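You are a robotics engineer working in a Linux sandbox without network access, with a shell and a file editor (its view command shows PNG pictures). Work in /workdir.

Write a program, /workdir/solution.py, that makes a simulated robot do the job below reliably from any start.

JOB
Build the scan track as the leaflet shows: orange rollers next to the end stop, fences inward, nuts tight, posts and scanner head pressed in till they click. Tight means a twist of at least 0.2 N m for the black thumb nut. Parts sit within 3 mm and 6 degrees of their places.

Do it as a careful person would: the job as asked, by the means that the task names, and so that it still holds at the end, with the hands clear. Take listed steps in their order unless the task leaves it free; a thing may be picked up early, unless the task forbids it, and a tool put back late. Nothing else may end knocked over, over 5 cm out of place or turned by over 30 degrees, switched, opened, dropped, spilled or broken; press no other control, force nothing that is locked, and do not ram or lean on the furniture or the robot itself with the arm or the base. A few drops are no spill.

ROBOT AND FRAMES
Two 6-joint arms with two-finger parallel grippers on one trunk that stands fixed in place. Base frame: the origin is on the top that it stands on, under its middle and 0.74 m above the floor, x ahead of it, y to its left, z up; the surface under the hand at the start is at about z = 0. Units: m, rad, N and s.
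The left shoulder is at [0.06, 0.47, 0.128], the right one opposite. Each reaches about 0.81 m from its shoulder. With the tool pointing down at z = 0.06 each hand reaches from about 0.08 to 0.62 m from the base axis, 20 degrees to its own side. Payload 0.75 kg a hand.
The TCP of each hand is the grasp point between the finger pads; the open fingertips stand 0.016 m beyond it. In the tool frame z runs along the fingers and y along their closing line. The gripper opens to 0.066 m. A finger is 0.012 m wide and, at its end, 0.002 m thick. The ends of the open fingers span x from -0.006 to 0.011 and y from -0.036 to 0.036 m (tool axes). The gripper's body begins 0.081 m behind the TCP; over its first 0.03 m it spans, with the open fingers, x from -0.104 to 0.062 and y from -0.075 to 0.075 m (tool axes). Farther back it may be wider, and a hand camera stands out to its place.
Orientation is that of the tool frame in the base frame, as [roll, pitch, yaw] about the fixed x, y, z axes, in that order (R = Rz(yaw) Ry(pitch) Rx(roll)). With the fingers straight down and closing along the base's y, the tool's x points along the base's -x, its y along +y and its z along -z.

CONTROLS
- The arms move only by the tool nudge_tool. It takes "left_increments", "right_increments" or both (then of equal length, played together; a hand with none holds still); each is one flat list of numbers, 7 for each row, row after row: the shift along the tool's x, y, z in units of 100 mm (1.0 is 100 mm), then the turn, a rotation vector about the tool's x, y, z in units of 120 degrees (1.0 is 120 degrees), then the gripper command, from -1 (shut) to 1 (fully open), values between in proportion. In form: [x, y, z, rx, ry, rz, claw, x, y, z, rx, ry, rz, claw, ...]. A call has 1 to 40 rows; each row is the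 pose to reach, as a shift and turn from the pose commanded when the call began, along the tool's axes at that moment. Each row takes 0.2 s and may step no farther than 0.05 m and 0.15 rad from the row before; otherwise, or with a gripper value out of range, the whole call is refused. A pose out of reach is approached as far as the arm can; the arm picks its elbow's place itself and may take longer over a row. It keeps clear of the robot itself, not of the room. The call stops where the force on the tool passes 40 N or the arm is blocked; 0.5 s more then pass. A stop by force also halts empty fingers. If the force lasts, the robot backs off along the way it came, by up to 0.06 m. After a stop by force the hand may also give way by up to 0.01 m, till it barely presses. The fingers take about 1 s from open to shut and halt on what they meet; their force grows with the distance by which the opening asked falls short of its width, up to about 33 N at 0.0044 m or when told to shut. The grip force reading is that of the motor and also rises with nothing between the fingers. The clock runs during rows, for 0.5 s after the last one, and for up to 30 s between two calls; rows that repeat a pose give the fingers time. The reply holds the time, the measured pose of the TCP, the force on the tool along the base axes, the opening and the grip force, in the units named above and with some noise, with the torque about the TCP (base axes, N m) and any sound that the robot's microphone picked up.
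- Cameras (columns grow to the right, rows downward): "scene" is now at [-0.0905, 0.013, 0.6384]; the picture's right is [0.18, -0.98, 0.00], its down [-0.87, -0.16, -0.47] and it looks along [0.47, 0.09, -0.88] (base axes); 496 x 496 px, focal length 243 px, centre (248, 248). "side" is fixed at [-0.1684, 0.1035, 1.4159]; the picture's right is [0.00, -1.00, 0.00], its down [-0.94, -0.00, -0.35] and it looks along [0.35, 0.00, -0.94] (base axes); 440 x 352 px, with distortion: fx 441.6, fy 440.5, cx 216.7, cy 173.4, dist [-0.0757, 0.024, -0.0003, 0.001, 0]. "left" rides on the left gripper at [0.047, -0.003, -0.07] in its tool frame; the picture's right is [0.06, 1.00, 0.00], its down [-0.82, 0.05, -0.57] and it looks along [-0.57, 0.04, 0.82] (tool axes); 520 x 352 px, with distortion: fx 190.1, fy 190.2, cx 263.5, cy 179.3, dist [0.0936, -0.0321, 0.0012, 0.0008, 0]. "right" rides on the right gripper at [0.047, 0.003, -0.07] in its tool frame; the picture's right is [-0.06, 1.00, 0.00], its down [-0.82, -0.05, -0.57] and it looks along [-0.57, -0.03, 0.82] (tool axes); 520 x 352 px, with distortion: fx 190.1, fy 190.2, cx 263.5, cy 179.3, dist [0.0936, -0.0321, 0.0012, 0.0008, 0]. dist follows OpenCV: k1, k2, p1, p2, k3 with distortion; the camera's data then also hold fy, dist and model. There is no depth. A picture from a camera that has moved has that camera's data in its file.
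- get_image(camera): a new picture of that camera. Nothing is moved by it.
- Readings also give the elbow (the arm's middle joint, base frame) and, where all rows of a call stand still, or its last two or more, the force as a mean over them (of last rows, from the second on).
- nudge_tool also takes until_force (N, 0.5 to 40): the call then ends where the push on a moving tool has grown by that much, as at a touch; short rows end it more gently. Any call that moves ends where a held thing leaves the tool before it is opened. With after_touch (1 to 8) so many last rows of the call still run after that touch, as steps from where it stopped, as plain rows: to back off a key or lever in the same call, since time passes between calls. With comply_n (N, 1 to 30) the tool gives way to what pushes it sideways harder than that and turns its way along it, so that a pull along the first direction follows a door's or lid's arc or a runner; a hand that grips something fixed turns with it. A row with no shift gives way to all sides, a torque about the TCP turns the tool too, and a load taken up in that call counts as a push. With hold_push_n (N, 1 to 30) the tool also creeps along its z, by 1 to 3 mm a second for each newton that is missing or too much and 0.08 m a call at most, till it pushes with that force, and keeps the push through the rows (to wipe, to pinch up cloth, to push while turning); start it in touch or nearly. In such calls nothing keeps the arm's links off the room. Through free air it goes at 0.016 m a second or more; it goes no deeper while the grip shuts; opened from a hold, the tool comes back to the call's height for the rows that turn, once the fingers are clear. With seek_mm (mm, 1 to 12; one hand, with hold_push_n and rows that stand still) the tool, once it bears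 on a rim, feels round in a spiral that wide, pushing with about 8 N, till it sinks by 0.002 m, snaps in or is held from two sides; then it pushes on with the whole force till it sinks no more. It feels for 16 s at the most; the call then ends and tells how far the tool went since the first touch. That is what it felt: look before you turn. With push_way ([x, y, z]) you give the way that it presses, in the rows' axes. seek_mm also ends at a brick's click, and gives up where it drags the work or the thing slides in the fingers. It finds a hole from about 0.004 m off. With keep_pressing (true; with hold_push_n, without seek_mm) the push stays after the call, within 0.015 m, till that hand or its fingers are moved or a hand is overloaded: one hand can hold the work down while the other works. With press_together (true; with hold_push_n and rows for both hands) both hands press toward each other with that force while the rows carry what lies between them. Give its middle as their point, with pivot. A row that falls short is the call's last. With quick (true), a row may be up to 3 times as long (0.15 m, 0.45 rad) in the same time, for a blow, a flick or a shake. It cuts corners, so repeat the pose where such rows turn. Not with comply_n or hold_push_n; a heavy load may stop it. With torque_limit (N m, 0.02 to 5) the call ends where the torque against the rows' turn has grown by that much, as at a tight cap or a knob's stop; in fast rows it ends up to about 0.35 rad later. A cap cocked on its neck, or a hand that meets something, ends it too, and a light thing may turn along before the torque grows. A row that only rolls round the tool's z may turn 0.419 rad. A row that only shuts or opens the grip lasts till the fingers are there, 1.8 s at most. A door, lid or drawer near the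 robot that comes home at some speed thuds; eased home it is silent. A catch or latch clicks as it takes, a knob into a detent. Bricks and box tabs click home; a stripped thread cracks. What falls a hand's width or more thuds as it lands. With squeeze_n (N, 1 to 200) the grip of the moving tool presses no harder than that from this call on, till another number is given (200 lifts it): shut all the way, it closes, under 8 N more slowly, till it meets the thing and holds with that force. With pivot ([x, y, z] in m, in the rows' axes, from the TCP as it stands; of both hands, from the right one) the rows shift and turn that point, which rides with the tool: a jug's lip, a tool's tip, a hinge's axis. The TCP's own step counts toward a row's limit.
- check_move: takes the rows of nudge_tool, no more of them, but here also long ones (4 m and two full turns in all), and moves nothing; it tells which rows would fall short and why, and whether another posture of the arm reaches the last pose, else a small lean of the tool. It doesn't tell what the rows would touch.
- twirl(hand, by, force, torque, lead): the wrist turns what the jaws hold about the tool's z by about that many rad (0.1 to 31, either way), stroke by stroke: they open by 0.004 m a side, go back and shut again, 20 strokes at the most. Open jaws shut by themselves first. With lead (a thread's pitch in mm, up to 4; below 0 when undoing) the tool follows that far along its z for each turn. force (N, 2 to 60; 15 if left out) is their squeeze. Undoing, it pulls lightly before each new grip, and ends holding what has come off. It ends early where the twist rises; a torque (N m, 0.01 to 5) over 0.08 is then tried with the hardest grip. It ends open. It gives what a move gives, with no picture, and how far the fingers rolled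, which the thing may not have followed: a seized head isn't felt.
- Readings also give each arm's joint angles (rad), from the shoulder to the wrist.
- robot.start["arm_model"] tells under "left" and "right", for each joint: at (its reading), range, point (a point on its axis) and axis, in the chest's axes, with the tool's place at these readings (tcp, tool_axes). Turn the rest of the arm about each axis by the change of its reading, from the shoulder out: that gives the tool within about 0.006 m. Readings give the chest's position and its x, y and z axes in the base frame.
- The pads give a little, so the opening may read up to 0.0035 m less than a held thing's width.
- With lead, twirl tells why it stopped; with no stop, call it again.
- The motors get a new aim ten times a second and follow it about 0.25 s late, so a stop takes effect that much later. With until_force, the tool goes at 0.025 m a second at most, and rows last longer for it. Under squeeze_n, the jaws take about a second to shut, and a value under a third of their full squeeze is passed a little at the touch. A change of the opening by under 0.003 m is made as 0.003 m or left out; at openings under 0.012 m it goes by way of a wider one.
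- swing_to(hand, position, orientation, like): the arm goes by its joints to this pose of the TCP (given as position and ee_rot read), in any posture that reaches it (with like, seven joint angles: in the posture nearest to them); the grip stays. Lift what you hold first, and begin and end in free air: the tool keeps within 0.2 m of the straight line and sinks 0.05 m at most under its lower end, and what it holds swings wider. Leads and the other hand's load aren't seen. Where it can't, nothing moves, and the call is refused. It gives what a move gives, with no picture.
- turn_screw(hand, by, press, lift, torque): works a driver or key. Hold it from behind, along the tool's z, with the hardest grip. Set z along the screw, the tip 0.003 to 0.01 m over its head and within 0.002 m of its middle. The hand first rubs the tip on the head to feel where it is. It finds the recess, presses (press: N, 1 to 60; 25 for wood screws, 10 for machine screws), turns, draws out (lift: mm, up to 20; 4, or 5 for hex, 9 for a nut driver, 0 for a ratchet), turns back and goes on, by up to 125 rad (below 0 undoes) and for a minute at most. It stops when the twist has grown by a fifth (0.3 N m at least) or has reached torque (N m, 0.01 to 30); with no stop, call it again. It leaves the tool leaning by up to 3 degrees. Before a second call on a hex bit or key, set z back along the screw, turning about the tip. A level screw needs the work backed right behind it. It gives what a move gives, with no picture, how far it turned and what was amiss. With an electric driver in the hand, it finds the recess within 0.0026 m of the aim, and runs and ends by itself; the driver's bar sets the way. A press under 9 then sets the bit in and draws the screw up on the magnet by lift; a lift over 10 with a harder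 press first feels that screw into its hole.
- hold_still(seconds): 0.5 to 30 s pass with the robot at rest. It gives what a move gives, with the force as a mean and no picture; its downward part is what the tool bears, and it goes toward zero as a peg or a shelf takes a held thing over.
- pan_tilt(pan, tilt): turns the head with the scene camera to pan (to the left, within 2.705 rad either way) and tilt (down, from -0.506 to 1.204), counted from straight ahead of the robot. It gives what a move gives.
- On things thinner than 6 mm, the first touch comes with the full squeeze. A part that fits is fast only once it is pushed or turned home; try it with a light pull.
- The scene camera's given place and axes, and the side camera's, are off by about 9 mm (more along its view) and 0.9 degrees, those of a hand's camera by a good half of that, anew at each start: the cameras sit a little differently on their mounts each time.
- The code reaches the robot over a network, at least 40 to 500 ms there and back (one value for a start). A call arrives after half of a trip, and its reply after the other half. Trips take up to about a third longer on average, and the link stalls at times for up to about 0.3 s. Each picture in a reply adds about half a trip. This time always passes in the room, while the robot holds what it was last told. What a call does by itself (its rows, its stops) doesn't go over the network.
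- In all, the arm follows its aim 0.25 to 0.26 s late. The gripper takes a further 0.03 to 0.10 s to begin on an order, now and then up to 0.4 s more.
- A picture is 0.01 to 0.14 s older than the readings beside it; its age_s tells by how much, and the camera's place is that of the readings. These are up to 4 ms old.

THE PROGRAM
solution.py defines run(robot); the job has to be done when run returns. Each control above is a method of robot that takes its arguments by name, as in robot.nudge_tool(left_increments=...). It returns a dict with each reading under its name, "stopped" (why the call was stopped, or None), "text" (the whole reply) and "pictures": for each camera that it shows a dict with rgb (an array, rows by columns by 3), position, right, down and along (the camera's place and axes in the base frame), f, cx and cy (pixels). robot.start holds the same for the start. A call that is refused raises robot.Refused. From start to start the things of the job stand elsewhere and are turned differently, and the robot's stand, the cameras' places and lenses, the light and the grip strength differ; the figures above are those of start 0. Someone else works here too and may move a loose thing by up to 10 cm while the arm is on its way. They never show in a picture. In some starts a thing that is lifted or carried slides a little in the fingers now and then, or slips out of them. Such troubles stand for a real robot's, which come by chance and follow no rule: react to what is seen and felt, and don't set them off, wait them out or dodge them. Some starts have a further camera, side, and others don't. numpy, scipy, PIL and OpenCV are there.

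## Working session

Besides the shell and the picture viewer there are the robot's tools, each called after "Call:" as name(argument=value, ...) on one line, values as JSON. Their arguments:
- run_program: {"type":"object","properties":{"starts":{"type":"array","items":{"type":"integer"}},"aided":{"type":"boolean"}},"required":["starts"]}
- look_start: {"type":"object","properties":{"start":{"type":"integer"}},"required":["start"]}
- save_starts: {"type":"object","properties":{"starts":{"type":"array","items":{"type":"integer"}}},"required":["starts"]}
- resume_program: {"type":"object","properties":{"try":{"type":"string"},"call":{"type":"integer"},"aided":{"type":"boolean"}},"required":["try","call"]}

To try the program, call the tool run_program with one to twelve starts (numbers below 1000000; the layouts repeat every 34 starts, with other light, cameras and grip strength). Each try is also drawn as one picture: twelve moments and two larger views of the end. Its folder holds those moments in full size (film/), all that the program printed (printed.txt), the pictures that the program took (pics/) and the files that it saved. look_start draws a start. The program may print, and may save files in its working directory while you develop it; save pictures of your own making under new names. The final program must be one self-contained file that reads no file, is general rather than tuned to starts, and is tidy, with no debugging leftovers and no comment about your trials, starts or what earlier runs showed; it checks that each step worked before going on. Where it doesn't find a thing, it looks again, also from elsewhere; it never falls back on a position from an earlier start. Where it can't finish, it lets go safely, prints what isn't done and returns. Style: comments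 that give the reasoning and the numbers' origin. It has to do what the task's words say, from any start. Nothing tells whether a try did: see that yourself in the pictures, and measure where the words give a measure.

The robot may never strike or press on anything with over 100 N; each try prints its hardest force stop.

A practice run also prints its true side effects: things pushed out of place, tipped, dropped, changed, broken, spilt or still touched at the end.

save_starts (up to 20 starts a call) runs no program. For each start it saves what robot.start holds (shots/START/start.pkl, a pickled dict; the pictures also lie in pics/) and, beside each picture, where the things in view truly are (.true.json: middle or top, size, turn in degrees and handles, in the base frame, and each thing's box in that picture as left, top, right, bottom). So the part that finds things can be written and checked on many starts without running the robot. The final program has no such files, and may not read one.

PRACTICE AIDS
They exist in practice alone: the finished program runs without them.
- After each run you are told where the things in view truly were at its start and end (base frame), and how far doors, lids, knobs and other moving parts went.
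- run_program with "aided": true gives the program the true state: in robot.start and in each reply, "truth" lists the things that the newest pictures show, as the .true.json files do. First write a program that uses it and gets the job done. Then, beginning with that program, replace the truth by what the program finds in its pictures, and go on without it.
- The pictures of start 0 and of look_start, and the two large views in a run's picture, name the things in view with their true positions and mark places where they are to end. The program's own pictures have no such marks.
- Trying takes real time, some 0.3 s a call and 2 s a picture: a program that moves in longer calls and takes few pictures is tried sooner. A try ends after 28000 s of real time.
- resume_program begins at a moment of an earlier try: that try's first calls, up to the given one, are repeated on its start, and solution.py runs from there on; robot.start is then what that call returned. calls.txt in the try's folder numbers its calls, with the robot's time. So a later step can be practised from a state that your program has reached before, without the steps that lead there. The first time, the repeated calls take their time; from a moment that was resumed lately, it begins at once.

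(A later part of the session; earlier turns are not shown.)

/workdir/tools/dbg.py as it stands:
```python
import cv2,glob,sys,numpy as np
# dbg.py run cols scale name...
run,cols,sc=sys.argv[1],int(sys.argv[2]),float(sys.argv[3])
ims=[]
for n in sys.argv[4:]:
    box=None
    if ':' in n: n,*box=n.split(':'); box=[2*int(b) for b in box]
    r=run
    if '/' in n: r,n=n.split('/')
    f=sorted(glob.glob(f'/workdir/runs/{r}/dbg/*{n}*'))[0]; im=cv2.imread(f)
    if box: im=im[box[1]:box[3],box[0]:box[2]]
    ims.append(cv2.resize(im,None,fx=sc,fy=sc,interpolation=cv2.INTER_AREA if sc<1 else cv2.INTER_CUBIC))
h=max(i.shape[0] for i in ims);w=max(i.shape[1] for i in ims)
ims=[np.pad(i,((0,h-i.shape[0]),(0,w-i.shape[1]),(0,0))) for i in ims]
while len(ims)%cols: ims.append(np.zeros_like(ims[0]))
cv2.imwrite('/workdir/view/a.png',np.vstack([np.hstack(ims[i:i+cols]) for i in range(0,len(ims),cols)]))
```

```bash
cd /workdir && cat src/20_vision.py
```

```text
# ------------------------------------------------------------------------------------ vision

# Hue (degrees), its tolerance, and the least and most saturation of each colour, in the plane of
# log(red / green) and log(blue / green) with the grey table as zero. Measured on the parts.
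HUES = {"blue": (152, 25, 0.25, 2.0), "orange": (-52, 14, 0.75, 3.0), "red": (-5, 20, 0.5, 3.0),
        "yellow": (-81, 12, 0.7, 4.0), "wood": (-53, 22, 0.2, 0.75), "green": (-138, 30, 0.3, 3.0)}
UNDECIDED = 0.3         # the score of what a picture does not show; a clear edge scores about 0.6, none 0.1


def ramp(values, low, high):
    return np.clip((values - low) / (high - low), 0, 1)


def local_median(values, bound, size):
    levels = np.rint(255 * ramp(values, -bound, bound)).astype(np.uint8)
    return (cv2.medianBlur(levels, size) / 127.5 - 1) * bound


class Picture:
    """A picture with its camera's true pose, the table's grey in it, and a mask of what the robot hides."""

    def __init__(self, data, pose, grey=None):
        self.rgb = np.asarray(data["rgb"])[..., :3]
        self.size = np.array(self.rgb.shape[1::-1])
        self.pose, self.grey = pose, grey
        self.focus = np.array([data["f"], data.get("fy", data["f"])])
        self.centre = np.array([data["cx"], data["cy"]])
        self.lens = np.array(data.get("dist", np.zeros(5)), float)
        self.hidden = np.zeros(self.rgb.shape[:2], bool)
        # The square root evens out the grain, so that edges on dark parts count as well.
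        self.smooth = cv2.GaussianBlur(np.sqrt(255 * self.rgb.astype(np.float32)), (0, 0), 0.7)
        self.maps = {}

    def pixels(self, local):
        """Where points given in the camera's frame show (OpenCV's lens model)."""
        depth = np.maximum(local[..., 2], 1.0)
        x, y = local[..., 0] / depth, local[..., 1] / depth
        square = np.minimum(x * x + y * y, 3.0)
        k1, k2, p1, p2 = self.lens[:4]
        gain = 1 + k1 * square + k2 * square * square
        return np.stack([x * gain + 2 * p1 * x * y + p2 * (square + 2 * x * x),
                         y * gain + 2 * p2 * x * y + p1 * (square + 2 * y * y)], -1) * self.focus + self.centre

    def project(self, pose, points):
        return self.pixels(apply(invert(self.pose) @ pose, points))

    def on_level(self, pixels, height):
        """The points at a height that show at these pixels."""
        rays = np.c_[(pixels - self.centre) / self.focus, np.ones(len(pixels))] * 100
        for _ in range(8):
            rays[:, :2] += (pixels - self.pixels(rays)) / self.focus * 90
        rays = rays @ self.pose[:3, :3].T
        return self.pose[:3, 3] + rays * ((height - self.pose[2, 3]) / np.minimum(rays[:, 2], -1e-6))[:, None]

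    def index(self, pixels):
        """Rows and columns of pixels, and which of them are in view."""
        whole = np.rint(np.clip(pixels, -9, 9999)).astype(np.int32)
        seen = ((whole > 2) & (whole < self.size - 3)).all(-1)
        whole[~seen] = 0
        return whole[..., 1], whole[..., 0], seen & ~self.hidden[whole[..., 1], whole[..., 0]]

    def hide(self, pose, solids, margin):
        """Mask the convex hull of each set of points."""
        mask = np.zeros(self.hidden.shape, np.uint8)
        for points in solids:
            outline = np.clip(self.project(pose, points), -3000, 3000).astype(np.int32)
            cv2.fillConvexPoly(mask, cv2.convexHull(outline), 1)
        self.hidden |= cv2.dilate(mask, cv2.getStructuringElement(cv2.MORPH_ELLIPSE, (2 * margin + 1,) * 2)) > 0

    def table_grey(self):
        """The table's colour: it is the commonest bright, unsaturated one in front of the robot."""
        rows, columns, seen = self.index(self.project(np.eye(4), lattice(range(50, 550, 10), range(-400, 400, 10), [0])))
        if seen.sum() < 200:
            rows, columns, seen = *np.nonzero(~self.hidden), slice(None)
        colours = self.rgb[rows[seen], columns[seen]] + 4.0
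        colours = colours[np.ptp(np.log(colours), axis=1) < 0.45]
        return np.median(colours[colours.sum(1) >= np.median(colours.sum(1))], 0)

    def colour(self, name):
        """How well each pixel has a colour, from 0 to 1."""
        if name not in self.maps:
            logs = np.log((cv2.GaussianBlur(self.rgb.astype(np.float32), (0, 0), 0.5) + 4) / self.grey)
            red, blue, light = logs[..., 0] - logs[..., 1], logs[..., 2] - logs[..., 1], logs.mean(2)
            saturation = np.hypot(red, blue)
            plain = ramp(saturation, 0.3, 0.18)
            if name in HUES:
                hue, tolerance, least, most = HUES[name]
                off = np.abs((np.arctan2(blue, red) / DEG - hue + 180) % 360 - 180)
                match = (ramp(off, 1.4 * tolerance, 0.7 * tolerance) * ramp(saturation, 0.7 * least, 1.2 * least)
                         * ramp(saturation, 1.2 * most, 0.8 * most))
            elif name == "cream":
                # It is only 0.1 to 0.2 more yellow than the table, whose own tint varies with the light by half of that.
                tint, grey = cv2.blur(red / 2 - blue, (3, 3)), (saturation < 0.25) & (light > -0.9) & ~self.hidden
                tint -= local_median(np.where(grey, tint, np.median(np.r_[tint[grey], 0])), 0.3, 81)
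                match = ramp(tint, 0.03, 0.08) * ramp(saturation, 0.38, 0.28) * ramp(light, -1.0, -0.7)
            else:
                # Light varies over the table, so brightness is taken against the neighbourhood's.
                light = light - np.maximum(local_median(light, 2, 41), -0.35)
                rough = cv2.blur(norm(np.stack(np.gradient(cv2.GaussianBlur(light, (0, 0), 0.8)), -1)), (3, 3))
                match = plain * {"black": ramp(light, -0.45, -0.8), "steel": ramp(rough, 0.015, 0.05) * ramp(light, -1.2, -0.8),
                                 "table": ramp(light, -0.5, -0.35) * ramp(rough, 0.06, 0.04)}[name]
            self.maps[name] = match.astype(np.float32)
        return self.maps[name]

    def edge_map(self, reach):
        """For eight directions, how clearly an edge across that direction runs within some pixels."""
        if reach not in self.maps:
            across = cv2.Sobel(self.smooth, cv2.CV_32F, 1, 0) / 8
            down = cv2.Sobel(self.smooth, cv2.CV_32F, 0, 1) / 8
            xx, xy, yy = (across * across).sum(2), (across * down).sum(2), (down * down).sum(2)
            strength, direction = (xx + yy) / (xx + yy + 36), 0.5 * np.arctan2(2 * xy, xx - yy)
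            disc = cv2.getStructuringElement(cv2.MORPH_ELLIPSE, (2 * reach - 1,) * 2)
            self.maps[reach] = np.array([
                cv2.GaussianBlur(cv2.dilate(strength * np.cos(direction - np.float32(k * np.pi / 8)) ** 8, disc),
                                 (0, 0), 0.7 * reach) for k in range(8)])
        return self.maps[reach]

    def edges_along(self, pixels, normals, reach):
        """Offsets and clarity of the four strongest edges on a short line through each pixel."""
        offsets = np.arange(-reach - 1, reach + 1.01, 0.5)
        profile = 0
        for beside in (-1, 0, 1):
            line = (pixels + beside * normals[:, ::-1] * [-1, 1])[:, None] + offsets[:, None] * normals[:, None]
            profile += cv2.remap(self.smooth, line.astype(np.float32), None, cv2.INTER_LINEAR,
                                 borderMode=cv2.BORDER_REPLICATE) / 3
        rise = profile[:, 2:] - profile[:, :-2]
        slope = norm(rise)
        before, here, after = slope[:, :-2], slope[:, 1:-1], slope[:, 2:]
        peaks = np.where((here > before) & (here >= after) & (here > 2), here / (here + 8), 0)
        places = offsets[2:-2] + 0.25 * (before - after) / np.minimum(before - 2 * here + after, -1e-6)
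        # Blur spreads light, not its root, so the steepest place lies a little to the dark side of the edge.
        places += (rise[:, 1:-1] ** 3 / (profile[:, 2:-2] + 20)).sum(2) / (here ** 2 + 1)
        best = np.argsort(-peaks, 1)[:, :4]
        return np.take_along_axis(places, best, 1), np.take_along_axis(peaks, best, 1)


class Shape:
    """A rigid thing: edges to look for, convex solids that hide edges, and rounded boxes to keep clear of."""

    def __init__(self):
        self.lines, self.rings, self.rods, self.solids, self.blocks = [], [], [], [], []

    def line(self, *corners):
        corners = np.array(corners, float)
        self.lines += list(zip(corners[:-1], corners[1:]))

    def ring(self, centre, radius, axis=Z):
        self.rings.append((np.array(centre, float), radius, axis))

    def solid(self, corners):
        self.solids.append(np.unique(np.round(ConvexHull(corners).equations, 5), axis=0))

    def block(self, low, high, radius=0.0):
        low, high = np.minimum(low, high), np.maximum(low, high)
        self.blocks.append(((low + high) / 2, np.maximum((high - low) / 2 - radius, 0), radius))

    def box(self, low, high, radius=0.0):
        """Rounded edges show only in the outline, as rods do."""
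        corners = lattice(*zip(np.add(low, radius), np.subtract(high, radius)))
        edges = [(a, b) for a, b in itertools.combinations(corners, 2) if (a != b).sum() == 1]
        if radius:
            self.rods += [(a, radius, norm(b - a), (b - a) / norm(b - a)) for a, b in edges]
            ways = np.delete(lattice(*[(-1, 0, 1)] * 3), 13, 0)
            corners = (corners[:, None] + radius * ways / norm(ways)[:, None]).reshape(-1, 3)
        else:
            self.lines += edges
        self.solid(corners)
        self.block(low, high, radius)

    def rod(self, start, radius, length, axis=Z, rims=(0, 1)):
        start, (along, u, v) = np.array(start, float), np.roll(np.eye(3), -axis, 0)
        self.rods.append((start, radius, length, along))
        for end in rims:
            self.ring(start + end * length * along, radius, axis)
        rim = start + radius * 0.99 * np.array([np.cos(a) * u + np.sin(a) * v for a in np.arange(16) * np.pi / 8])
        self.solid(np.r_[rim, rim + length * along])
        self.block(start - radius * (u + v), start + radius * (u + v) + length * along, min(radius, length / 2))

    def boxes(self):
        """The corners of boxes that about fill the blocks."""
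        return [middle + (half + 0.8 * radius) * CUBE for middle, half, radius in self.blocks]

    def edge_points(self, eye, pitch):
        """Points on the edges and on the rods' outlines as seen from the eye, with their directions."""
        lines, points, directions = list(self.lines), [], []
        for start, radius, length, along in self.rods:
            toward = eye - start - along * (along @ (eye - start))
            near = min(radius / max(norm(toward), 1e-6), 0.999)
            toward /= max(norm(toward), 1e-6)
            for side in (1, -1):
                foot = start + radius * (near * toward + side * np.sqrt(1 - near ** 2) * np.cross(along, toward))
                lines.append((foot, foot + length * along))
        for start, end in lines:
            count = max(1, int(norm(end - start) / pitch))
            points.append(np.linspace(start, end, count + 2)[1:-1])
            directions.append(np.tile((end - start) / norm(end - start), (count, 1)))
        for centre, radius, axis in self.rings:
            _, u, v = np.roll(np.eye(3), -axis, 0)
            angles = np.linspace(0, 2 * np.pi, max(8, int(8 * radius / pitch)), endpoint=False)[:, None]
            points.append(centre + radius * (np.cos(angles) * u + np.sin(angles) * v))
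            directions.append(np.cos(angles) * v - np.sin(angles) * u)
        return np.concatenate(points), np.concatenate(directions)

    def hides(self, eye, points):
        hidden = np.zeros(len(points), bool)
        for planes in self.solids:
            closing = (points - eye) @ planes[:, :3].T + 1e-9
            crossing = -(planes[:, :3] @ eye + planes[:, 3] + 0.2) / closing
            hidden |= np.where(closing < 0, crossing, 0).max(1) < np.minimum(np.where(closing > 0, crossing, 1).min(1), 1)
        return hidden


class Outline:
    """The edge points of a shape that a picture should show, given the other things that may hide them."""

    def __init__(self, picture, shape, pose, others=()):
        eye = (invert(pose) @ picture.pose)[:3, 3]
        pitch = max(1.2, 2.5 * norm(eye) / picture.focus[0])
        points, directions = shape.edge_points(eye, pitch)
        local = apply(invert(picture.pose) @ pose, points)
        pixels = picture.pixels(local)
        tangents = picture.project(pose, points + 0.1 * directions) - pixels
        end_on = norm(tangents) * local[:, 2] < 0.03 * picture.focus[0]
        # Where perspective crowds the points to under 2 px apart, they are thinned out.
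        spaced = np.diff(np.floor(np.cumsum(np.minimum(norm(tangents) * 5 * pitch, 1))), prepend=0) > 0
        keep = np.flatnonzero(picture.index(pixels)[2] & (local[:, 2] > 20) & ~end_on & spaced)
        keep = keep[~shape.hides(eye, points[keep])]
        for other, place in others:
            keep = keep[~other.hides((invert(place) @ picture.pose)[:3, 3], apply(invert(place) @ pose, points[keep]))]
        self.points, self.pixels = points[keep], pixels[keep]
        self.normals = tangents[keep, ::-1] * [-1, 1] / norm(tangents[keep])[:, None]
        # A long part's few end points tell as much about its place as all its long edges do. So each
        # point has a share in each of the shape's axes, by how squarely it lies across that axis.
        # Two points' worth is held back, for an axis that the picture shows nothing of.
        across = (self.slopes(picture, pose) * local[keep, 2:] / picture.focus[0]) ** 2
        self.shares = across / (across.sum(0) + 2)

    def slopes(self, picture, pose):
        """How far each point moves across its edge (px) for a millimetre along each of the shape's axes."""
        moved = picture.project(pose, self.points + 0.01 * np.eye(3)[:, None]) - picture.project(pose, self.points)
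        return (moved * self.normals).sum(2).T / 0.01


class Fit:
    """A fitted pose, the information that its edge points gave, and how clearly they bear out each of its axes."""

    def __init__(self, pose, support=np.zeros(3), information=np.zeros((6, 6)), points=0, strain=0.0):
        self.pose, self.support, self.information, self.points = pose, support, information, points
        self.worth = support.mean() - 0.005 * strain        # three deviations from the prior cost 0.05
        self.score = support[:Z].min()      # a height is known from what a thing rests on, and often hard to see
        self.colour = 0.0

    def clear(self, kind):
        """Whether it bears out a thing that was not known to be there."""
        return self.score > kind.least_fit and self.support.mean() > 0.35 and self.colour >= kind.least_colour


def fit_edges(picture, shape, pose, prior, covariance, others=()):
    """Pull a shape's edges onto the picture's by robust least squares, held by what was known before."""
    stiffness = np.linalg.inv(covariance)
    for reach, width in ((6, 2.5), (4, 1.4), (3, 0.9)):
        outline = Outline(picture, shape, pose, others)
        if len(outline.points) < 10:
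            return Fit(pose)
        places, clarity = picture.edges_along(outline.pixels, outline.normals, reach)
        each = np.arange(len(places))
        for _ in range(4):
            pixels = picture.project(pose, outline.points)
            misses = ((pixels - outline.pixels) * outline.normals).sum(1)[:, None] - places
            weights = clarity / (1 + (misses / width) ** 2) ** 2
            miss, weight = misses[each, weights.argmax(1)], weights.max(1)
            slopes = outline.slopes(picture, pose)
            slopes = np.c_[slopes, np.cross(outline.points, slopes)]
            # Neighbouring points share their errors, so each counts as good to only 1 px.
            information = slopes.T @ (slopes * weight[:, None])
            pull = slopes.T @ (weight * miss) + stiffness @ step_between(prior, pose)
            pose = pose @ from_step(-np.linalg.solve(information + stiffness, pull))
    step = step_between(prior, pose)
    return Fit(pose, UNDECIDED + (weight - UNDECIDED) @ outline.shares, information, len(places), step @ stiffness @ step)


def scatter(covariance, count):
    return np.random.default_rng(count).multivariate_normal(np.zeros(6), covariance, count, method="eigh")


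def colour_score(picture, kind, poses, without=None):
    """How well poses put a thing's coloured points on their colours, and its surroundings off them."""
    total = 0
    for colour, weight, points in kind.patches:
        if colour != without:
            rows, columns, seen = picture.index(picture.project(poses, points))
            total += weight * np.where(seen, picture.colour(colour)[rows, columns], UNDECIDED).mean(-1)
    return total


def measure(picture, kind, prior, covariance, others=(), slides=()):
    """The best pose near a prior one: a random search that narrows down, then edge fits of its winners.

    If only some of its edges fit there, it is also tried shifted by each of the slides.
    """
    outline = Outline(picture, kind.shape, prior, others)
    if len(outline.points) < 10:
        return Fit(prior)
    some = np.searchsorted(np.cumsum(outline.shares.sum(1)), outline.shares.sum() * np.arange(0.5, 200) / 200)
    points = outline.points[some]
    directions = np.rint(np.arctan2(*outline.normals[some].T[::-1]) * 8 / np.pi).astype(int) % 8
    blur = norm(picture.project(prior @ from_step(scatter(covariance, 40)), points) - outline.pixels[some]).mean()
    steps = scatter(covariance, int(np.clip(300 * blur, 400, 8000)))
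    for reach, narrowing in ((4, 0.25), (4, 0.15), (2, 0.08), (1, 0))[(0 if blur > 6 else 2):]:
        poses = prior @ from_step(steps)
        rows, columns, seen = picture.index(picture.project(poses, points))
        score = np.where(seen, picture.edge_map(reach)[directions, rows, columns], 0.2).mean(1)
        score += 0.3 * colour_score(picture, kind, poses, without="steel")      # from near, steel only mirrors
        score -= 0.003 * (steps @ np.linalg.inv(covariance) * steps).sum(1)
        winners = steps[np.argsort(-score)[:30]]
        steps = np.repeat(winners, 25, 0) + narrowing * scatter(covariance, 750)
    starts = [prior] + list(prior @ from_step(winners[[0, 1, 10]]))

    def merit(fit):
        return fit.support.mean() + 0.3 * colour_score(picture, kind, fit.pose, without="steel")

    best = max((fit_edges(picture, kind.shape, pose, prior, covariance, others) for pose in starts), key=merit)
    if len(slides) and best.support.max() > 0.25 and best.support.min() < 0.4:
        slid = best.pose @ shift(*slides.T)
        other = max((fit_edges(picture, kind.shape, pose, pose, covariance, others) for pose in slid), key=merit)
        best = other if merit(other) > merit(best) + 0.08 else best
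    best.colour = max(colour_score(picture, kind, best.pose), 0)
    return best


def guess_poses(picture, kind, rest, count, allowed):
    """The poses that fit a thing's colours best, for one way of resting."""
    colour, _, anchors = kind.patches[0]
    anchors, random = apply(rest, anchors), np.random.default_rng(0)
    pixels = np.argwhere((picture.colour(colour) > 0.5) & ~picture.hidden)[:, ::-1].astype(float)
    seeds = picture.on_level(pixels, anchors[:, Z].mean())
    seeds = seeds[allowed(seeds)]
    if not len(seeds):
        return
    # Each guess puts some point of that colour on some pixel of that colour.
    draws = int(np.clip(40 * len(seeds), 2000, 30000))
    seeds, anchors = random.choice(seeds, draws), random.choice(anchors, draws)
    guesses = (shift(seeds[:, X], seeds[:, Y]) @ turn(Z, random.uniform(-1, 1, draws) * kind.most_turned)
               @ shift(-anchors[:, X], -anchors[:, Y]) @ rest)
    scores = np.concatenate([colour_score(picture, kind, some) for some in np.array_split(guesses, 10)])
    for _ in range(count):
        if scores.max() < 0.2:
            return
        pose = guesses[scores.argmax()]
        for side, yaw in ((8, 6), (4, 3), (2, 1)):
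            near = pose @ np.r_[from_step(scatter(doubt(pose, side, 0, yaw, 0), 400)), shift(*kind.slides.T)]
            pose = near[colour_score(picture, kind, near).argmax()]
        scores[kind.overlap(guesses[scores.argmax()], guesses) | kind.overlap(pose, guesses)] = 0
        yield pose
        if kind.has_ends:       # colour alone does not tell them apart
            middle = apply(pose, kind.patches[0][2]).mean(0)
            yield shift(*middle) @ turn(Z, np.pi) @ shift(*-middle) @ pose


def detect(picture, kind, rests, count, allowed, others, deviations):
    """Up to count things of a kind that rest in one of these ways where allowed(points) holds, best first."""
    fits = [measure(picture, kind, pose, doubt(pose, *deviations), others, kind.slides)
            for rest in rests for pose in guess_poses(picture, kind, rest, count + 4, allowed)]
    found = []
    for fit in sorted(fits, key=lambda each: -each.support.mean() * each.colour):
        if (fit.support.mean() * fit.colour > kind.least_found and allowed(fit.pose[None, :3, 3])[0]
                and not any(kind.overlap(fit.pose, other.pose) for other in found)):
            found.append(fit)
    return found[:count]
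```

```bash
cd /workdir && grep -n "scanner head" runs/024_start109/dev.log | head -20 | cut -c1-220;  python3 tools/dbg.py 024_start109 2 1 0901_head 0904_head
```

```text
39:#52   fit scanner head (467.8 -330.9 21.8|yaw -179.4 tilt 1.0) moved [-2.3 -2.9 1.4|-0.3 0.7 0.0] sd [0.9 1.3 4.0|2.5 2.0 4.0] score 0.20 [0.37 0.2  0.28] col 0.35
40:#52   detect scanner head 2 (527.8 -336.8 21.5|yaw 3.3 tilt 89.9) 0.49 col 0.83
41:#54   fit scanner head (528.2 -337.1 21.2|yaw 1.8 tilt 89.9) moved [0.3 -0.3 0.4|1.5 -0.0 -0.0] sd [1.9 0.8 0.7|1.4 0.5 0.6] score 0.45 [0.45 0.49 0.44] col 0.37
42:#56   fit scanner head (463.9 -336.8 21.1|yaw -179.4 tilt 2.7) moved [1.6 3.0 0.8|-1.3 2.1 -0.0] sd [0.9 1.9 3.9|3.4 2.0 4.0] score 0.17 [0.31 0.17 0.27] col 0.24
43:#56   detect scanner head 2 (527.9 -337.2 20.3|yaw 2.9 tilt 89.9) 0.41 col 0.74
44:#58   fit scanner head (527.7 -336.8 20.7|yaw -6.5 tilt 90.0) moved [-0.5 0.4 -0.2|3.5 0.0 -0.0] sd [1.6 0.5 0.6|1.0 0.5 0.6] score 0.49 [0.49 0.55 0.4 ] col 0.31
45:#60   fit scanner head (472.9 -329.8 18.8|yaw -179.4 tilt 4.5) moved [-7.4 -3.9 -1.7|1.7 -4.4 0.0] sd [1.1 1.4 3.4|2.6 2.0 4.0] score 0.26 [0.3  0.26 0.3 ] col 0.50
46:#60   detect scanner head 2 (527.3 -336.5 21.5|yaw -3.6 tilt 90.0) 0.47 col 0.74
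47:#63   fit scanner head (464.7 -334.2 20.2|yaw -179.4 tilt 1.2) moved [0.8 0.5 -0.2|-0.1 -1.1 -0.0] sd [3.4 2.8 3.6|3.5 3.5 4.0] score 0.22 [0.29 0.22 0.3 ] col 0.17
48:#63   detect scanner head 2 (528.5 -336.7 20.4|yaw 167.0 tilt 90.0) 0.41 col 0.73
49:#65   fit scanner head (464.9 -334.0 20.4|yaw -179.4 tilt 0.6) moved [0.7 0.3 -0.0|-0.0 -0.5 0.0] sd [3.3 2.6 3.5|3.2 3.2 4.0] score 0.20 [0.28 0.2  0.26] col 0.15
50:#65   detect scanner head 2 (526.8 -336.5 20.4|yaw 168.2 tilt 90.0) 0.41 col 0.66
51:#67   fit scanner head (464.6 -337.4 21.6|yaw -179.3 tilt 1.6) moved [1.0 3.7 1.2|-1.3 -0.3 0.0] sd [3.5 2.8 3.6|3.5 3.5 4.0] score 0.22 [0.3  0.22 0.34] col 0.20
52:#67   detect scanner head 2 (528.7 -337.0 20.1|yaw 171.4 tilt 90.0) 0.46 col 0.69 (570.4 -358.0 21.7|yaw 142.6 tilt 89.9) 0.35 col 0.68
53:#69   fit scanner head (558.0 -346.8 22.7|yaw 144.1 tilt 89.9) moved [-1.0 -1.4 16.7|-2.0 -0.0 0.0] sd [2.0 0.9 0.5|1.8 0.5 0.6] score 0.23 [0.29 0.23 0.19] col 0.88
54:#71   fit scanner head (464.5 -335.3 20.3|yaw -179.4 tilt 1.2) moved [1.0 1.5 -0.1|-0.8 -0.4 -0.0] sd [3.4 2.7 3.6|3.4 3.4 4.0] score 0.18 [0.29 0.18 0.27] col 0.14
55:#71   detect scanner head 2 (527.4 -338.3 20.4|yaw 167.2 tilt 90.0) 0.41 col 0.73
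56:#72   fit scanner head (470.2 -331.3 20.8|yaw -179.4 tilt 0.6) moved [-4.7 -2.4 0.4|0.7 -0.5 0.0] sd [2.3 2.9 4.4|3.5 3.4 4.0] score 0.27 [0.34 0.27 0.29] col -0.06
57:#72   detect scanner head 2 (540.1 -315.8 20.8|yaw -17.0 tilt 90.0) 0.35 col 0.62
58:#74   fit scanner head (530.0 -322.7 21.3|yaw -14.0 tilt 89.9) moved [-0.5 -9.6 -7.6|-2.4 -0.1 0.0] sd [2.0 1.3 0.5|1.9 0.5 0.6] score 0.11 [0.3  0.11 0.27] col 0.25
```

View /workdir/view/a.png

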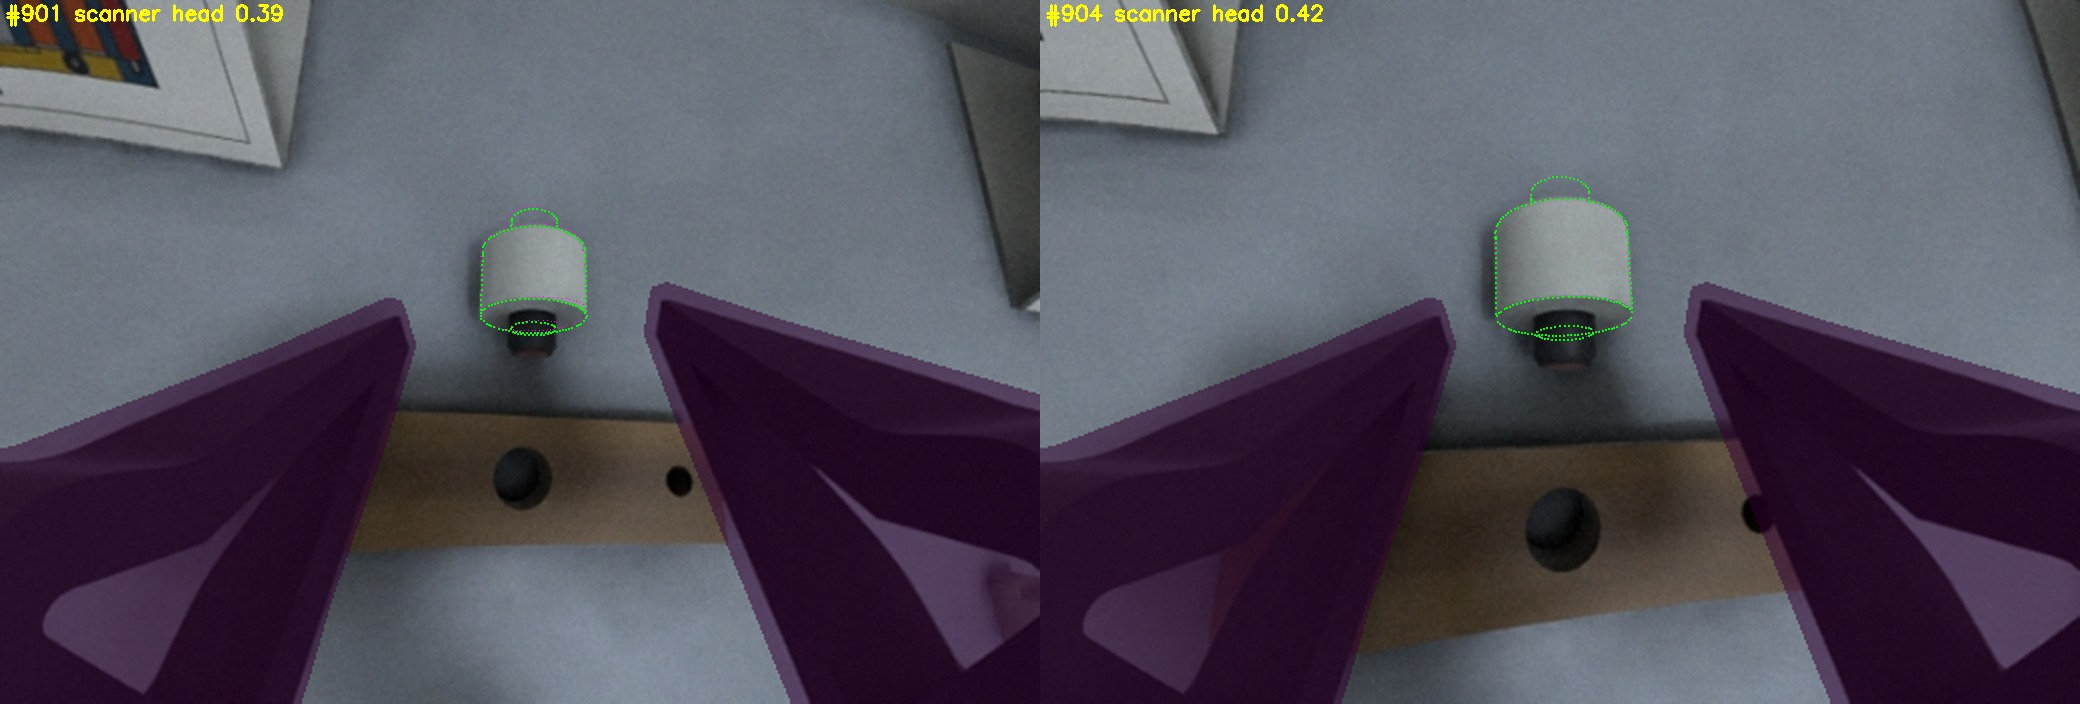

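```bash
cd /workdir && sed -n 58,72p runs/024_start109/dev.log | cut -c1-220; cat dev/t_head5.py; sed -n 1,200p dev/h.py; cat src/90_dev.py
```

```text
#74   fit scanner head (530.0 -322.7 21.3|yaw -14.0 tilt 89.9) moved [-0.5 -9.6 -7.6|-2.4 -0.1 0.0] sd [2.0 1.3 0.5|1.9 0.5 0.6] score 0.11 [0.3  0.11 0.27] col 0.25
#76   fit scanner head (466.5 -343.7 17.9|yaw -179.4 tilt 4.3) moved [-0.9 9.9 -2.4|-3.8 1.2 -0.0] sd [1.2 2.2 3.8|3.4 2.4 4.0] score 0.26 [0.37 0.26 0.26] col 0.11
#76   detect scanner head 2 (562.0 -334.5 20.5|yaw 7.7 tilt 90.0) 0.24 col 0.90
#78   fit scanner head (555.3 -336.4 21.0|yaw 1.5 tilt 90.0) moved [-0.5 0.8 6.9|4.8 -0.0 0.0] sd [1.9 0.6 0.6|1.7 0.5 0.6] score 0.39 [0.43 0.39 0.4 ] col 0.64
#78 CHECKPOINT steel roller real 497 s
#78 PLAN steel roller left cost 0.1 final True (556.0 296.9 29.5|yaw 89.6 tilt 179.4) (319.9 -23.4 44.0|yaw 177.7 tilt 175.0)
#81   fit steel roller (556.9 284.6 23.6|yaw -90.6 tilt 0.5) moved [0.3 1.1 0.2|0.0 -0.2 -0.2] sd [0.1 0.1 0.5|0.4 0.3 0.1] score 0.41 [0.74 0.41 0.58] col 0.95
#83   fit steel roller (557.0 284.8 24.0|yaw -90.6 tilt 0.4) moved [-0.2 0.1 0.4|0.0 -0.1 -0.1] sd [0.1 0.1 0.3|0.4 0.3 0.1] score 0.52 [0.78 0.52 0.63] col 0.84
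#84   pick 24 [-1.46 -0.17 -2.49] [ 1.2 -1.7  0.8]
#86   pick 10 [-0.25  0.34 -2.91] [ 3.4 -1.5 -0.7]
#87   pick 0 [0.12 0.18 1.49] [0.1 1.4 0.7]
#88   closed 27.0 25.0 [0.2 -0.7 0.3|0.2 0.1 0.4] [-1.11  0.89  1.41]
#89   lifted 27.0 [ 1.3 -0.2 -3.3]
#91   fit frame (333.2 9.0 5.3|yaw -92.4 tilt 0.0) moved [-0.4 0.0 0.3|-0.0 -0.0 -0.0] sd [0.2 0.1 0.2|0.1 0.1 0.1] score 0.57 [0.64 0.57 0.69] col 0.39
#91   fit steel roller (333.9 -26.4 74.6|yaw -2.0 tilt 5.7) moved [0.3 0.6 0.3|0.1 -0.4 0.3] sd [0.0 0.1 0.3|1.0 0.3 0.1] score 0.54 [0.78 0.54 0.73] col 0.56
from h import *
# detection of a head that is off its stand, in every hand picture that shows it from 200..450 mm
HEADS={'021_start66':shift(531,-383,21)@turn(Y,np.pi/2),'021_start41':shift(526,-336,21)@turn(Y,np.pi/2),'021_start36':shift(553.7,-351.5,14),'021_start67':shift(513.4,-231,14),
'020_start7':shift(527,-336,21)@turn(Y,np.pi/2),'020_start2':shift(552,-350,14),'018_start7':shift(527,-336,21)@turn(Y,np.pi/2),'018_start32':shift(531,-383,21)@turn(Y,np.pi/2),'018_start33':shift(513.4,-231,14)}
ims=[]
for run in sys.argv[1:] or HEADS:
    T=HEADS[run]; mid=apply(T,np.array([[0,0,14.]]))[0]
    def ok(c):
        l=apply(invert(c['camera']),mid[None])[0]
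        return 20<c['n']<860 and c['camera'][2,3]<500 and 170<norm(l)<430 and abs(l[0]/l[2])<1.1 and abs(l[1]/l[2])<.75 and l[2]>0
    C=load_cases(run,ok); C=list({c['n']:c for c in C}.values()); C=C[::1+len(C)//9]
    for c in C:
        p,k,o=case_pic(c)
        px=p.project(T,HEAD.patches[0][2])
        if p.index(px)[2].mean()<.9: continue
        parts=[Part(globals()[a],b) for a,b in c['others']+[(c['kind'],c['pose'])] if a!='HEAD']
        b=Bench.__new__(Bench); b.parts=parts; lost=Part(HEAD,T); lost.origin=lost
        fs=on_table(b,p,lost,2)
        print(run,c['n'],'d %.0f'%norm(p.pose[:3,3]-mid),' | '.join('%s %.2f sup %s col %.2f tilt %.0f'%('HIT' if apart(f.pose,T)<12 else 'false(%.0f)'%apart(f.pose,T),f.score,f.support,colour_score(p,HEAD,f.pose),np.degrees(np.arccos(f.pose[2,2]))) for f in fs),flush=True)
        u,v=np.clip(px.mean(0).astype(int),50,p.size-50)
        ims+=[cv2.resize(i[v-50:v+50,u-50:u+50],None,fx=1.5,fy=1.5) for i in (bright(p.rgb[...,::-1].astype(float)),cv2.cvtColor((255*p.colour('cream')).astype(np.uint8),cv2.COLOR_GRAY2BGR))]
        cv2.putText(ims[-1],run[-7:]+' %d'%c['n'],(2,12),0,.4,(0,255,255),1)
save(tile(ims,12))
import glob,pickle,json,sys,time,os
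import numpy as np,cv2
np.set_printoptions(suppress=True,precision=2,linewidth=200)
for _p in sorted(glob.glob('/workdir/src/[0-8]*.py')): exec(compile(open(_p).read(),_p,'exec'),globals())
sys.path.insert(0,'/workdir/dev')
from lay import things
class Fake:
    class Refused(Exception): pass
    def __init__(s,start): s.start=start
def shot(s): return pickle.load(open(f'/workdir/shots/{s}/start.pkl','rb'))
def canvas(pic,scale=3,hide=False):
    im=pic.rgb.copy()
    if hide: im[pic.hidden]=im[pic.hidden]//2+np.array([60,0,60],np.uint8)
    return cv2.resize(np.ascontiguousarray(im[...,::-1]),None,fx=scale,fy=scale,interpolation=cv2.INTER_CUBIC)
def dots(im,px,scale=3,col=(0,255,0),r=1):
    for u,v in px:
        x,y=int(round((u+.5)*scale-.5)),int(round((v+.5)*scale-.5))
        if 0<=x<im.shape[1] and 0<=y<im.shape[0]: im[y:y+r,x:x+r]=col
def draw(im,pic,kind,pose,scale=3,col=(0,255,0),others=(),r=2):
    dots(im,Outline(pic,kind.shape,pose,others).pixels,scale,col,r)
def crop(im,scale,x0,y0,x1,y1): return im[y0*scale:y1*scale,x0*scale:x1*scale]
def tile(ims,cols):
    h=max(i.shape[0] for i in ims);w=max(i.shape[1] for i in ims)
    ims=[np.pad(i,((0,h-i.shape[0]),(0,w-i.shape[1]),(0,0))) for i in ims]
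    while len(ims)%cols: ims.append(np.zeros_like(ims[0]))
    return np.vstack([np.hstack(ims[i:i+cols]) for i in range(0,len(ims),cols)])
def save(im,name='a'): cv2.imwrite(f'/workdir/view/{name}.png',im)
def yaw_of(T): return np.degrees(np.arctan2(T[1,0],T[0,0]))
def show(T): return '(%.1f %.1f %.1f | yaw %.1f tilt %.1f)'%(*T[:3,3],yaw_of(T),np.degrees(np.arccos(np.clip(T[2,2],-1,1))))
def load_log(run):
    f=open(glob.glob(f'/workdir/runs/{run}/log.pkl')[0],'rb'); L=[]
    while True:
        try: L.append(pickle.load(f))
        except EOFError: break
    for name,kw,r in L[1:]:
        if isinstance(r,dict):
            for p in (r.get('pictures') or {}).values(): p['rgb']=cv2.imdecode(p['rgb'],1)
    return L
class Loader(pickle.Unpickler):
    def persistent_load(s,pid): return None if pid=='robot' else globals()[pid[6:]] if pid.startswith('class ') else globals()[pid]
def load_ck(run,n=None):
    fs=sorted(glob.glob(f'/workdir/runs/{run}/ck/*.pkl'))
    if n is not None: fs=[f for f in fs if int(os.path.basename(f)[:4])<=n]
    return Loader(open(fs[-1],'rb')).load()
class One:
    def __init__(s,r,start=None): s.r=r; s.start=start
    def get_image(s,camera): return s.r
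def pic_at(L,n,bench):
    bench.robot=One(L[n][2],L[0][2]); cam=L[n][1]['camera']
    r=next(L[k][2] for k in range(n,-1,-1) if isinstance(L[k][2],dict) and 'left_position' in L[k][2])
    for a in bench.arms: a.clicks=0; a.read(r)
    return bench.picture(cam)
def true_bench(s):
    b=Bench(Fake(shot(s))); T=things(s); P=lambda t,z=0:shift(*(1000*np.array(t['centre'][:2])),z)@turn(Z,t['yaw']*DEG)
    for a in b.arms: a.joints=a.parking.copy()
    g=lambda n:[t for t in T if n in t['name']]
    b.parts.append(Part(FRAME,P(g('frame')[0],5)))
    ro=np.array([t['centre'][:2] for t in g('roller')])*1000; tray=Part(TRAY,shift(ro[:,0].min()+138,ro[0,1])); b.parts.append(tray)
    for t in g('roller'): b.parts.append(Part(ORANGE if 'brake' in t['name'] else STEEL,shift(*(1000*np.array(t['centre'])))@turn(Z,np.pi/2),tray))
    st=Part(STAND,shift(ro[:,0].min()+193,ro[0,1]-620)); b.parts.append(st)
    for y in STAND_PLACES: b.parts.append(Part(POST if y else HEAD,st.pose@shift(0,y,STAND_TOP),st))
    for k,n in((STOP,'end stop'),(RAIL,'rail'),(BEAM,'beam'),(NUT,'nut')):
        for t in g(n): b.parts.append(Part(k,P(t)))
    b.parts.append(Part(LEAFLET,shift(ro[:,0].min()+320,max(ro[0,1]-315,-68))@turn(Y,30.5*DEG)))
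    return b
def load_cases(run,keep=lambda c:True):
    C=[]
    with open(f'/workdir/runs/{run}/cases.pkl','rb') as f:
        while True:
            try: C.append(pickle.load(f))
            except EOFError: break
    C=[c for c in C if keep(c)]; want={c['n'] for c in C}; D={}
    with open(f'/workdir/runs/{run}/log.pkl','rb') as f:
        n=-1
        while True:
            try: name,kw,r=pickle.load(f); n+=1
            except EOFError: break
            if n in want: D[n]=r['pictures'][kw['camera']]
    for c in C: c['data']=D[c['n']]; c['run']=run
    return C
def case_pic(c):
    p=Picture(dict(c['data'],rgb=cv2.imdecode(c['data']['rgb'],1)),c['camera'],c['grey']); p.hidden=cv2.imdecode(c['hidden'],0)>0
    return p,globals()[c['kind']],[(globals()[a].shape,b) for a,b in c['others']]
def firsts(C):
    seen=set(); return [c for c in C if not((c['n'],c['kind']) in seen or seen.add((c['n'],c['kind'])))]
def s6(s): return '[%.1f %.1f %.1f|%.1f %.1f %.1f]'%(*s[:3],*np.degrees(s[3:]))
def bright(im,top=99.5): return np.clip(255*(im/np.percentile(im,top))**.8,0,255).astype(np.uint8)


# ================================================================ development hooks (not in the final file)
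import pickle, os, time, sys, traceback, glob
np.set_printoptions(suppress=True, precision=2, linewidth=200)
DEV = dict(n=0, base=0, pics=0, draw=True, t0=time.time(), depth=0, out='dbg', log='dev.log')
KINDS = {name: value for name, value in list(globals().items()) if isinstance(value, Kind)}


def show(T):
    return '(%.1f %.1f %.1f|yaw %.1f tilt %.1f)' % (*T[:3, 3], np.degrees(np.arctan2(T[1, 0], T[0, 0])), np.degrees(np.arccos(np.clip(T[2, 2], -1, 1))))


def show6(s):
    return '[%.1f %.1f %.1f|%.1f %.1f %.1f]' % (*s[:3], *np.degrees(s[3:]))


def log(*a):
    with open(DEV['log'], 'a') as f:
        print('#%d' % DEV['n'], *a, file=f)


class Logged:
    def __init__(self, robot):
        self._r, self.start, self.Refused = robot, robot.start, robot.Refused
        self._f = open('log.pkl', 'wb')
        pickle.dump(('start', None, robot.start), self._f)

    def __getattr__(self, name):
        def call(**kw):
            DEV['n'] += 1
            try:
                r = getattr(self._r, name)(**kw)
            except self.Refused as e:
                log('REFUSED', name, e)
                pickle.dump((name, kw, str(e)), self._f)
                raise
            s = dict(r)
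            if s.get('pictures'):
                s['pictures'] = {c: dict(p, rgb=cv2.imencode('.png', p['rgb'])[1]) for c, p in s['pictures'].items()}
            pickle.dump((name, kw, s), self._f)
            self._f.flush()
            if r.get('stopped'):
                log('STOPPED', name, r['stopped'])
            extra = [l for l in r.get('text', '').splitlines() if 'joints allow a turn' not in l and not l.startswith(('stops so far', 'stopped in', 'left_', 'right_', 't:', 'chest', 'head pan'))]
            if extra and name != 'get_image':
                log('TEXT', name, ' | '.join(extra))
            return r
        return call


_measure, _detect = measure, detect


def overlay(picture, kind, prior, fit, others):
    k = 2
    im = picture.rgb.copy()
    im[picture.hidden] = im[picture.hidden] // 2 + np.array([25, 0, 25], np.uint8)
    im = cv2.resize(np.ascontiguousarray(im[..., ::-1]), None, fx=k, fy=k, interpolation=cv2.INTER_CUBIC)
    for pose, col in ((prior, (255, 0, 255)), (fit.pose, (0, 255, 0))):
        for u, v in Outline(picture, kind.shape, pose, others).pixels:
            x, y = int(round((u + .5) * k - .5)), int(round((v + .5) * k - .5))
            im[y:y + 1 + (col[1] > 0), x:x + 1 + (col[1] > 0)] = col
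    cv2.putText(im, '#%d %s %.2f' % (DEV['n'], kind.name, fit.score), (5, 20), 0, 0.7, (0, 255, 255), 2)
    os.makedirs(DEV['out'], exist_ok=True)
    name = '%s/%04d_%s' % (DEV['out'], DEV['n'], kind.name.split()[-1])
    name += '_%d' % len(glob.glob(name + '*'))
    cv2.imwrite(name + '.jpg', im, [cv2.IMWRITE_JPEG_QUALITY, 92])


def measure(picture, kind, prior, covariance, others=(), slides=()):
    fit = _measure(picture, kind, prior, covariance, others, slides)
    if not DEV['depth']:
        names = {id(k.shape): n for n, k in KINDS.items()}
        with open('cases.pkl', 'ab') as f:
            pickle.dump(dict(n=DEV['n'], kind=names[id(kind.shape)], camera=picture.pose, hidden=cv2.imencode('.png', picture.hidden.astype(np.uint8))[1], grey=picture.grey,
                             prior=prior, covariance=covariance, others=[(names[id(a)], b) for a, b in others], slide=slides, pose=fit.pose, support=fit.support, by=sys._getframe(2).f_code.co_name), f)
        sd = np.sqrt(np.diag(np.linalg.inv(fit.information + np.linalg.inv(covariance))))
        log('  fit', kind.name, show(fit.pose), 'moved', show6(step_between(prior, fit.pose)), 'sd', show6(sd), 'score %.2f' % fit.score, fit.support, 'col %.2f' % colour_score(picture, kind, fit.pose))
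        if DEV['draw']:
            overlay(picture, kind, prior, fit, others)
    return fit


def detect(picture, kind, rests, count, *more):
    DEV['depth'] += 1
    fits = _detect(picture, kind, rests, count, *more)
    DEV['depth'] -= 1
    log('  detect', kind.name, count, *['%s %.2f col %.2f' % (show(f.pose), f.support.mean(), f.colour) for f in fits])
    return fits


class Saver(pickle.Pickler):
    def persistent_id(self, obj):
        if isinstance(obj, Kind):
            return next(n for n, k in KINDS.items() if k is obj)
        if isinstance(obj, Logged) or obj is DEV.get('robot', self):
            return 'robot'
        if isinstance(obj, type) and obj.__name__ in ('Arm', 'Part', 'Bench', 'Shape', 'Job', 'Move', 'Site'):
            return 'class ' + obj.__name__


class Loader(pickle.Unpickler):
    def persistent_load(self, pid):
        return DEV['robot'] if pid == 'robot' else globals()[pid[6:]] if pid.startswith('class ') else KINDS[pid]


def checkpoint(obj, tag=''):
    os.makedirs('ck', exist_ok=True)
    with open('ck/%04d.pkl' % DEV['n'], 'wb') as f:
        Saver(f).dump(obj)
    log('CHECKPOINT', tag, 'real %.0f s' % (time.time() - DEV['t0']))


def restore(path):
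    DEV['n'] = int(os.path.basename(path)[:4])
    return Loader(open(path, 'rb')).load()


_run = globals().get('run')


def run(robot):
    robot = DEV['robot'] = Logged(robot)
    try:
        globals().get('experiment', _run)(robot)
    except Exception:
        log(traceback.format_exc())
        print(traceback.format_exc()[-500:])
    log('END real %.0f s' % (time.time() - DEV['t0']))
```

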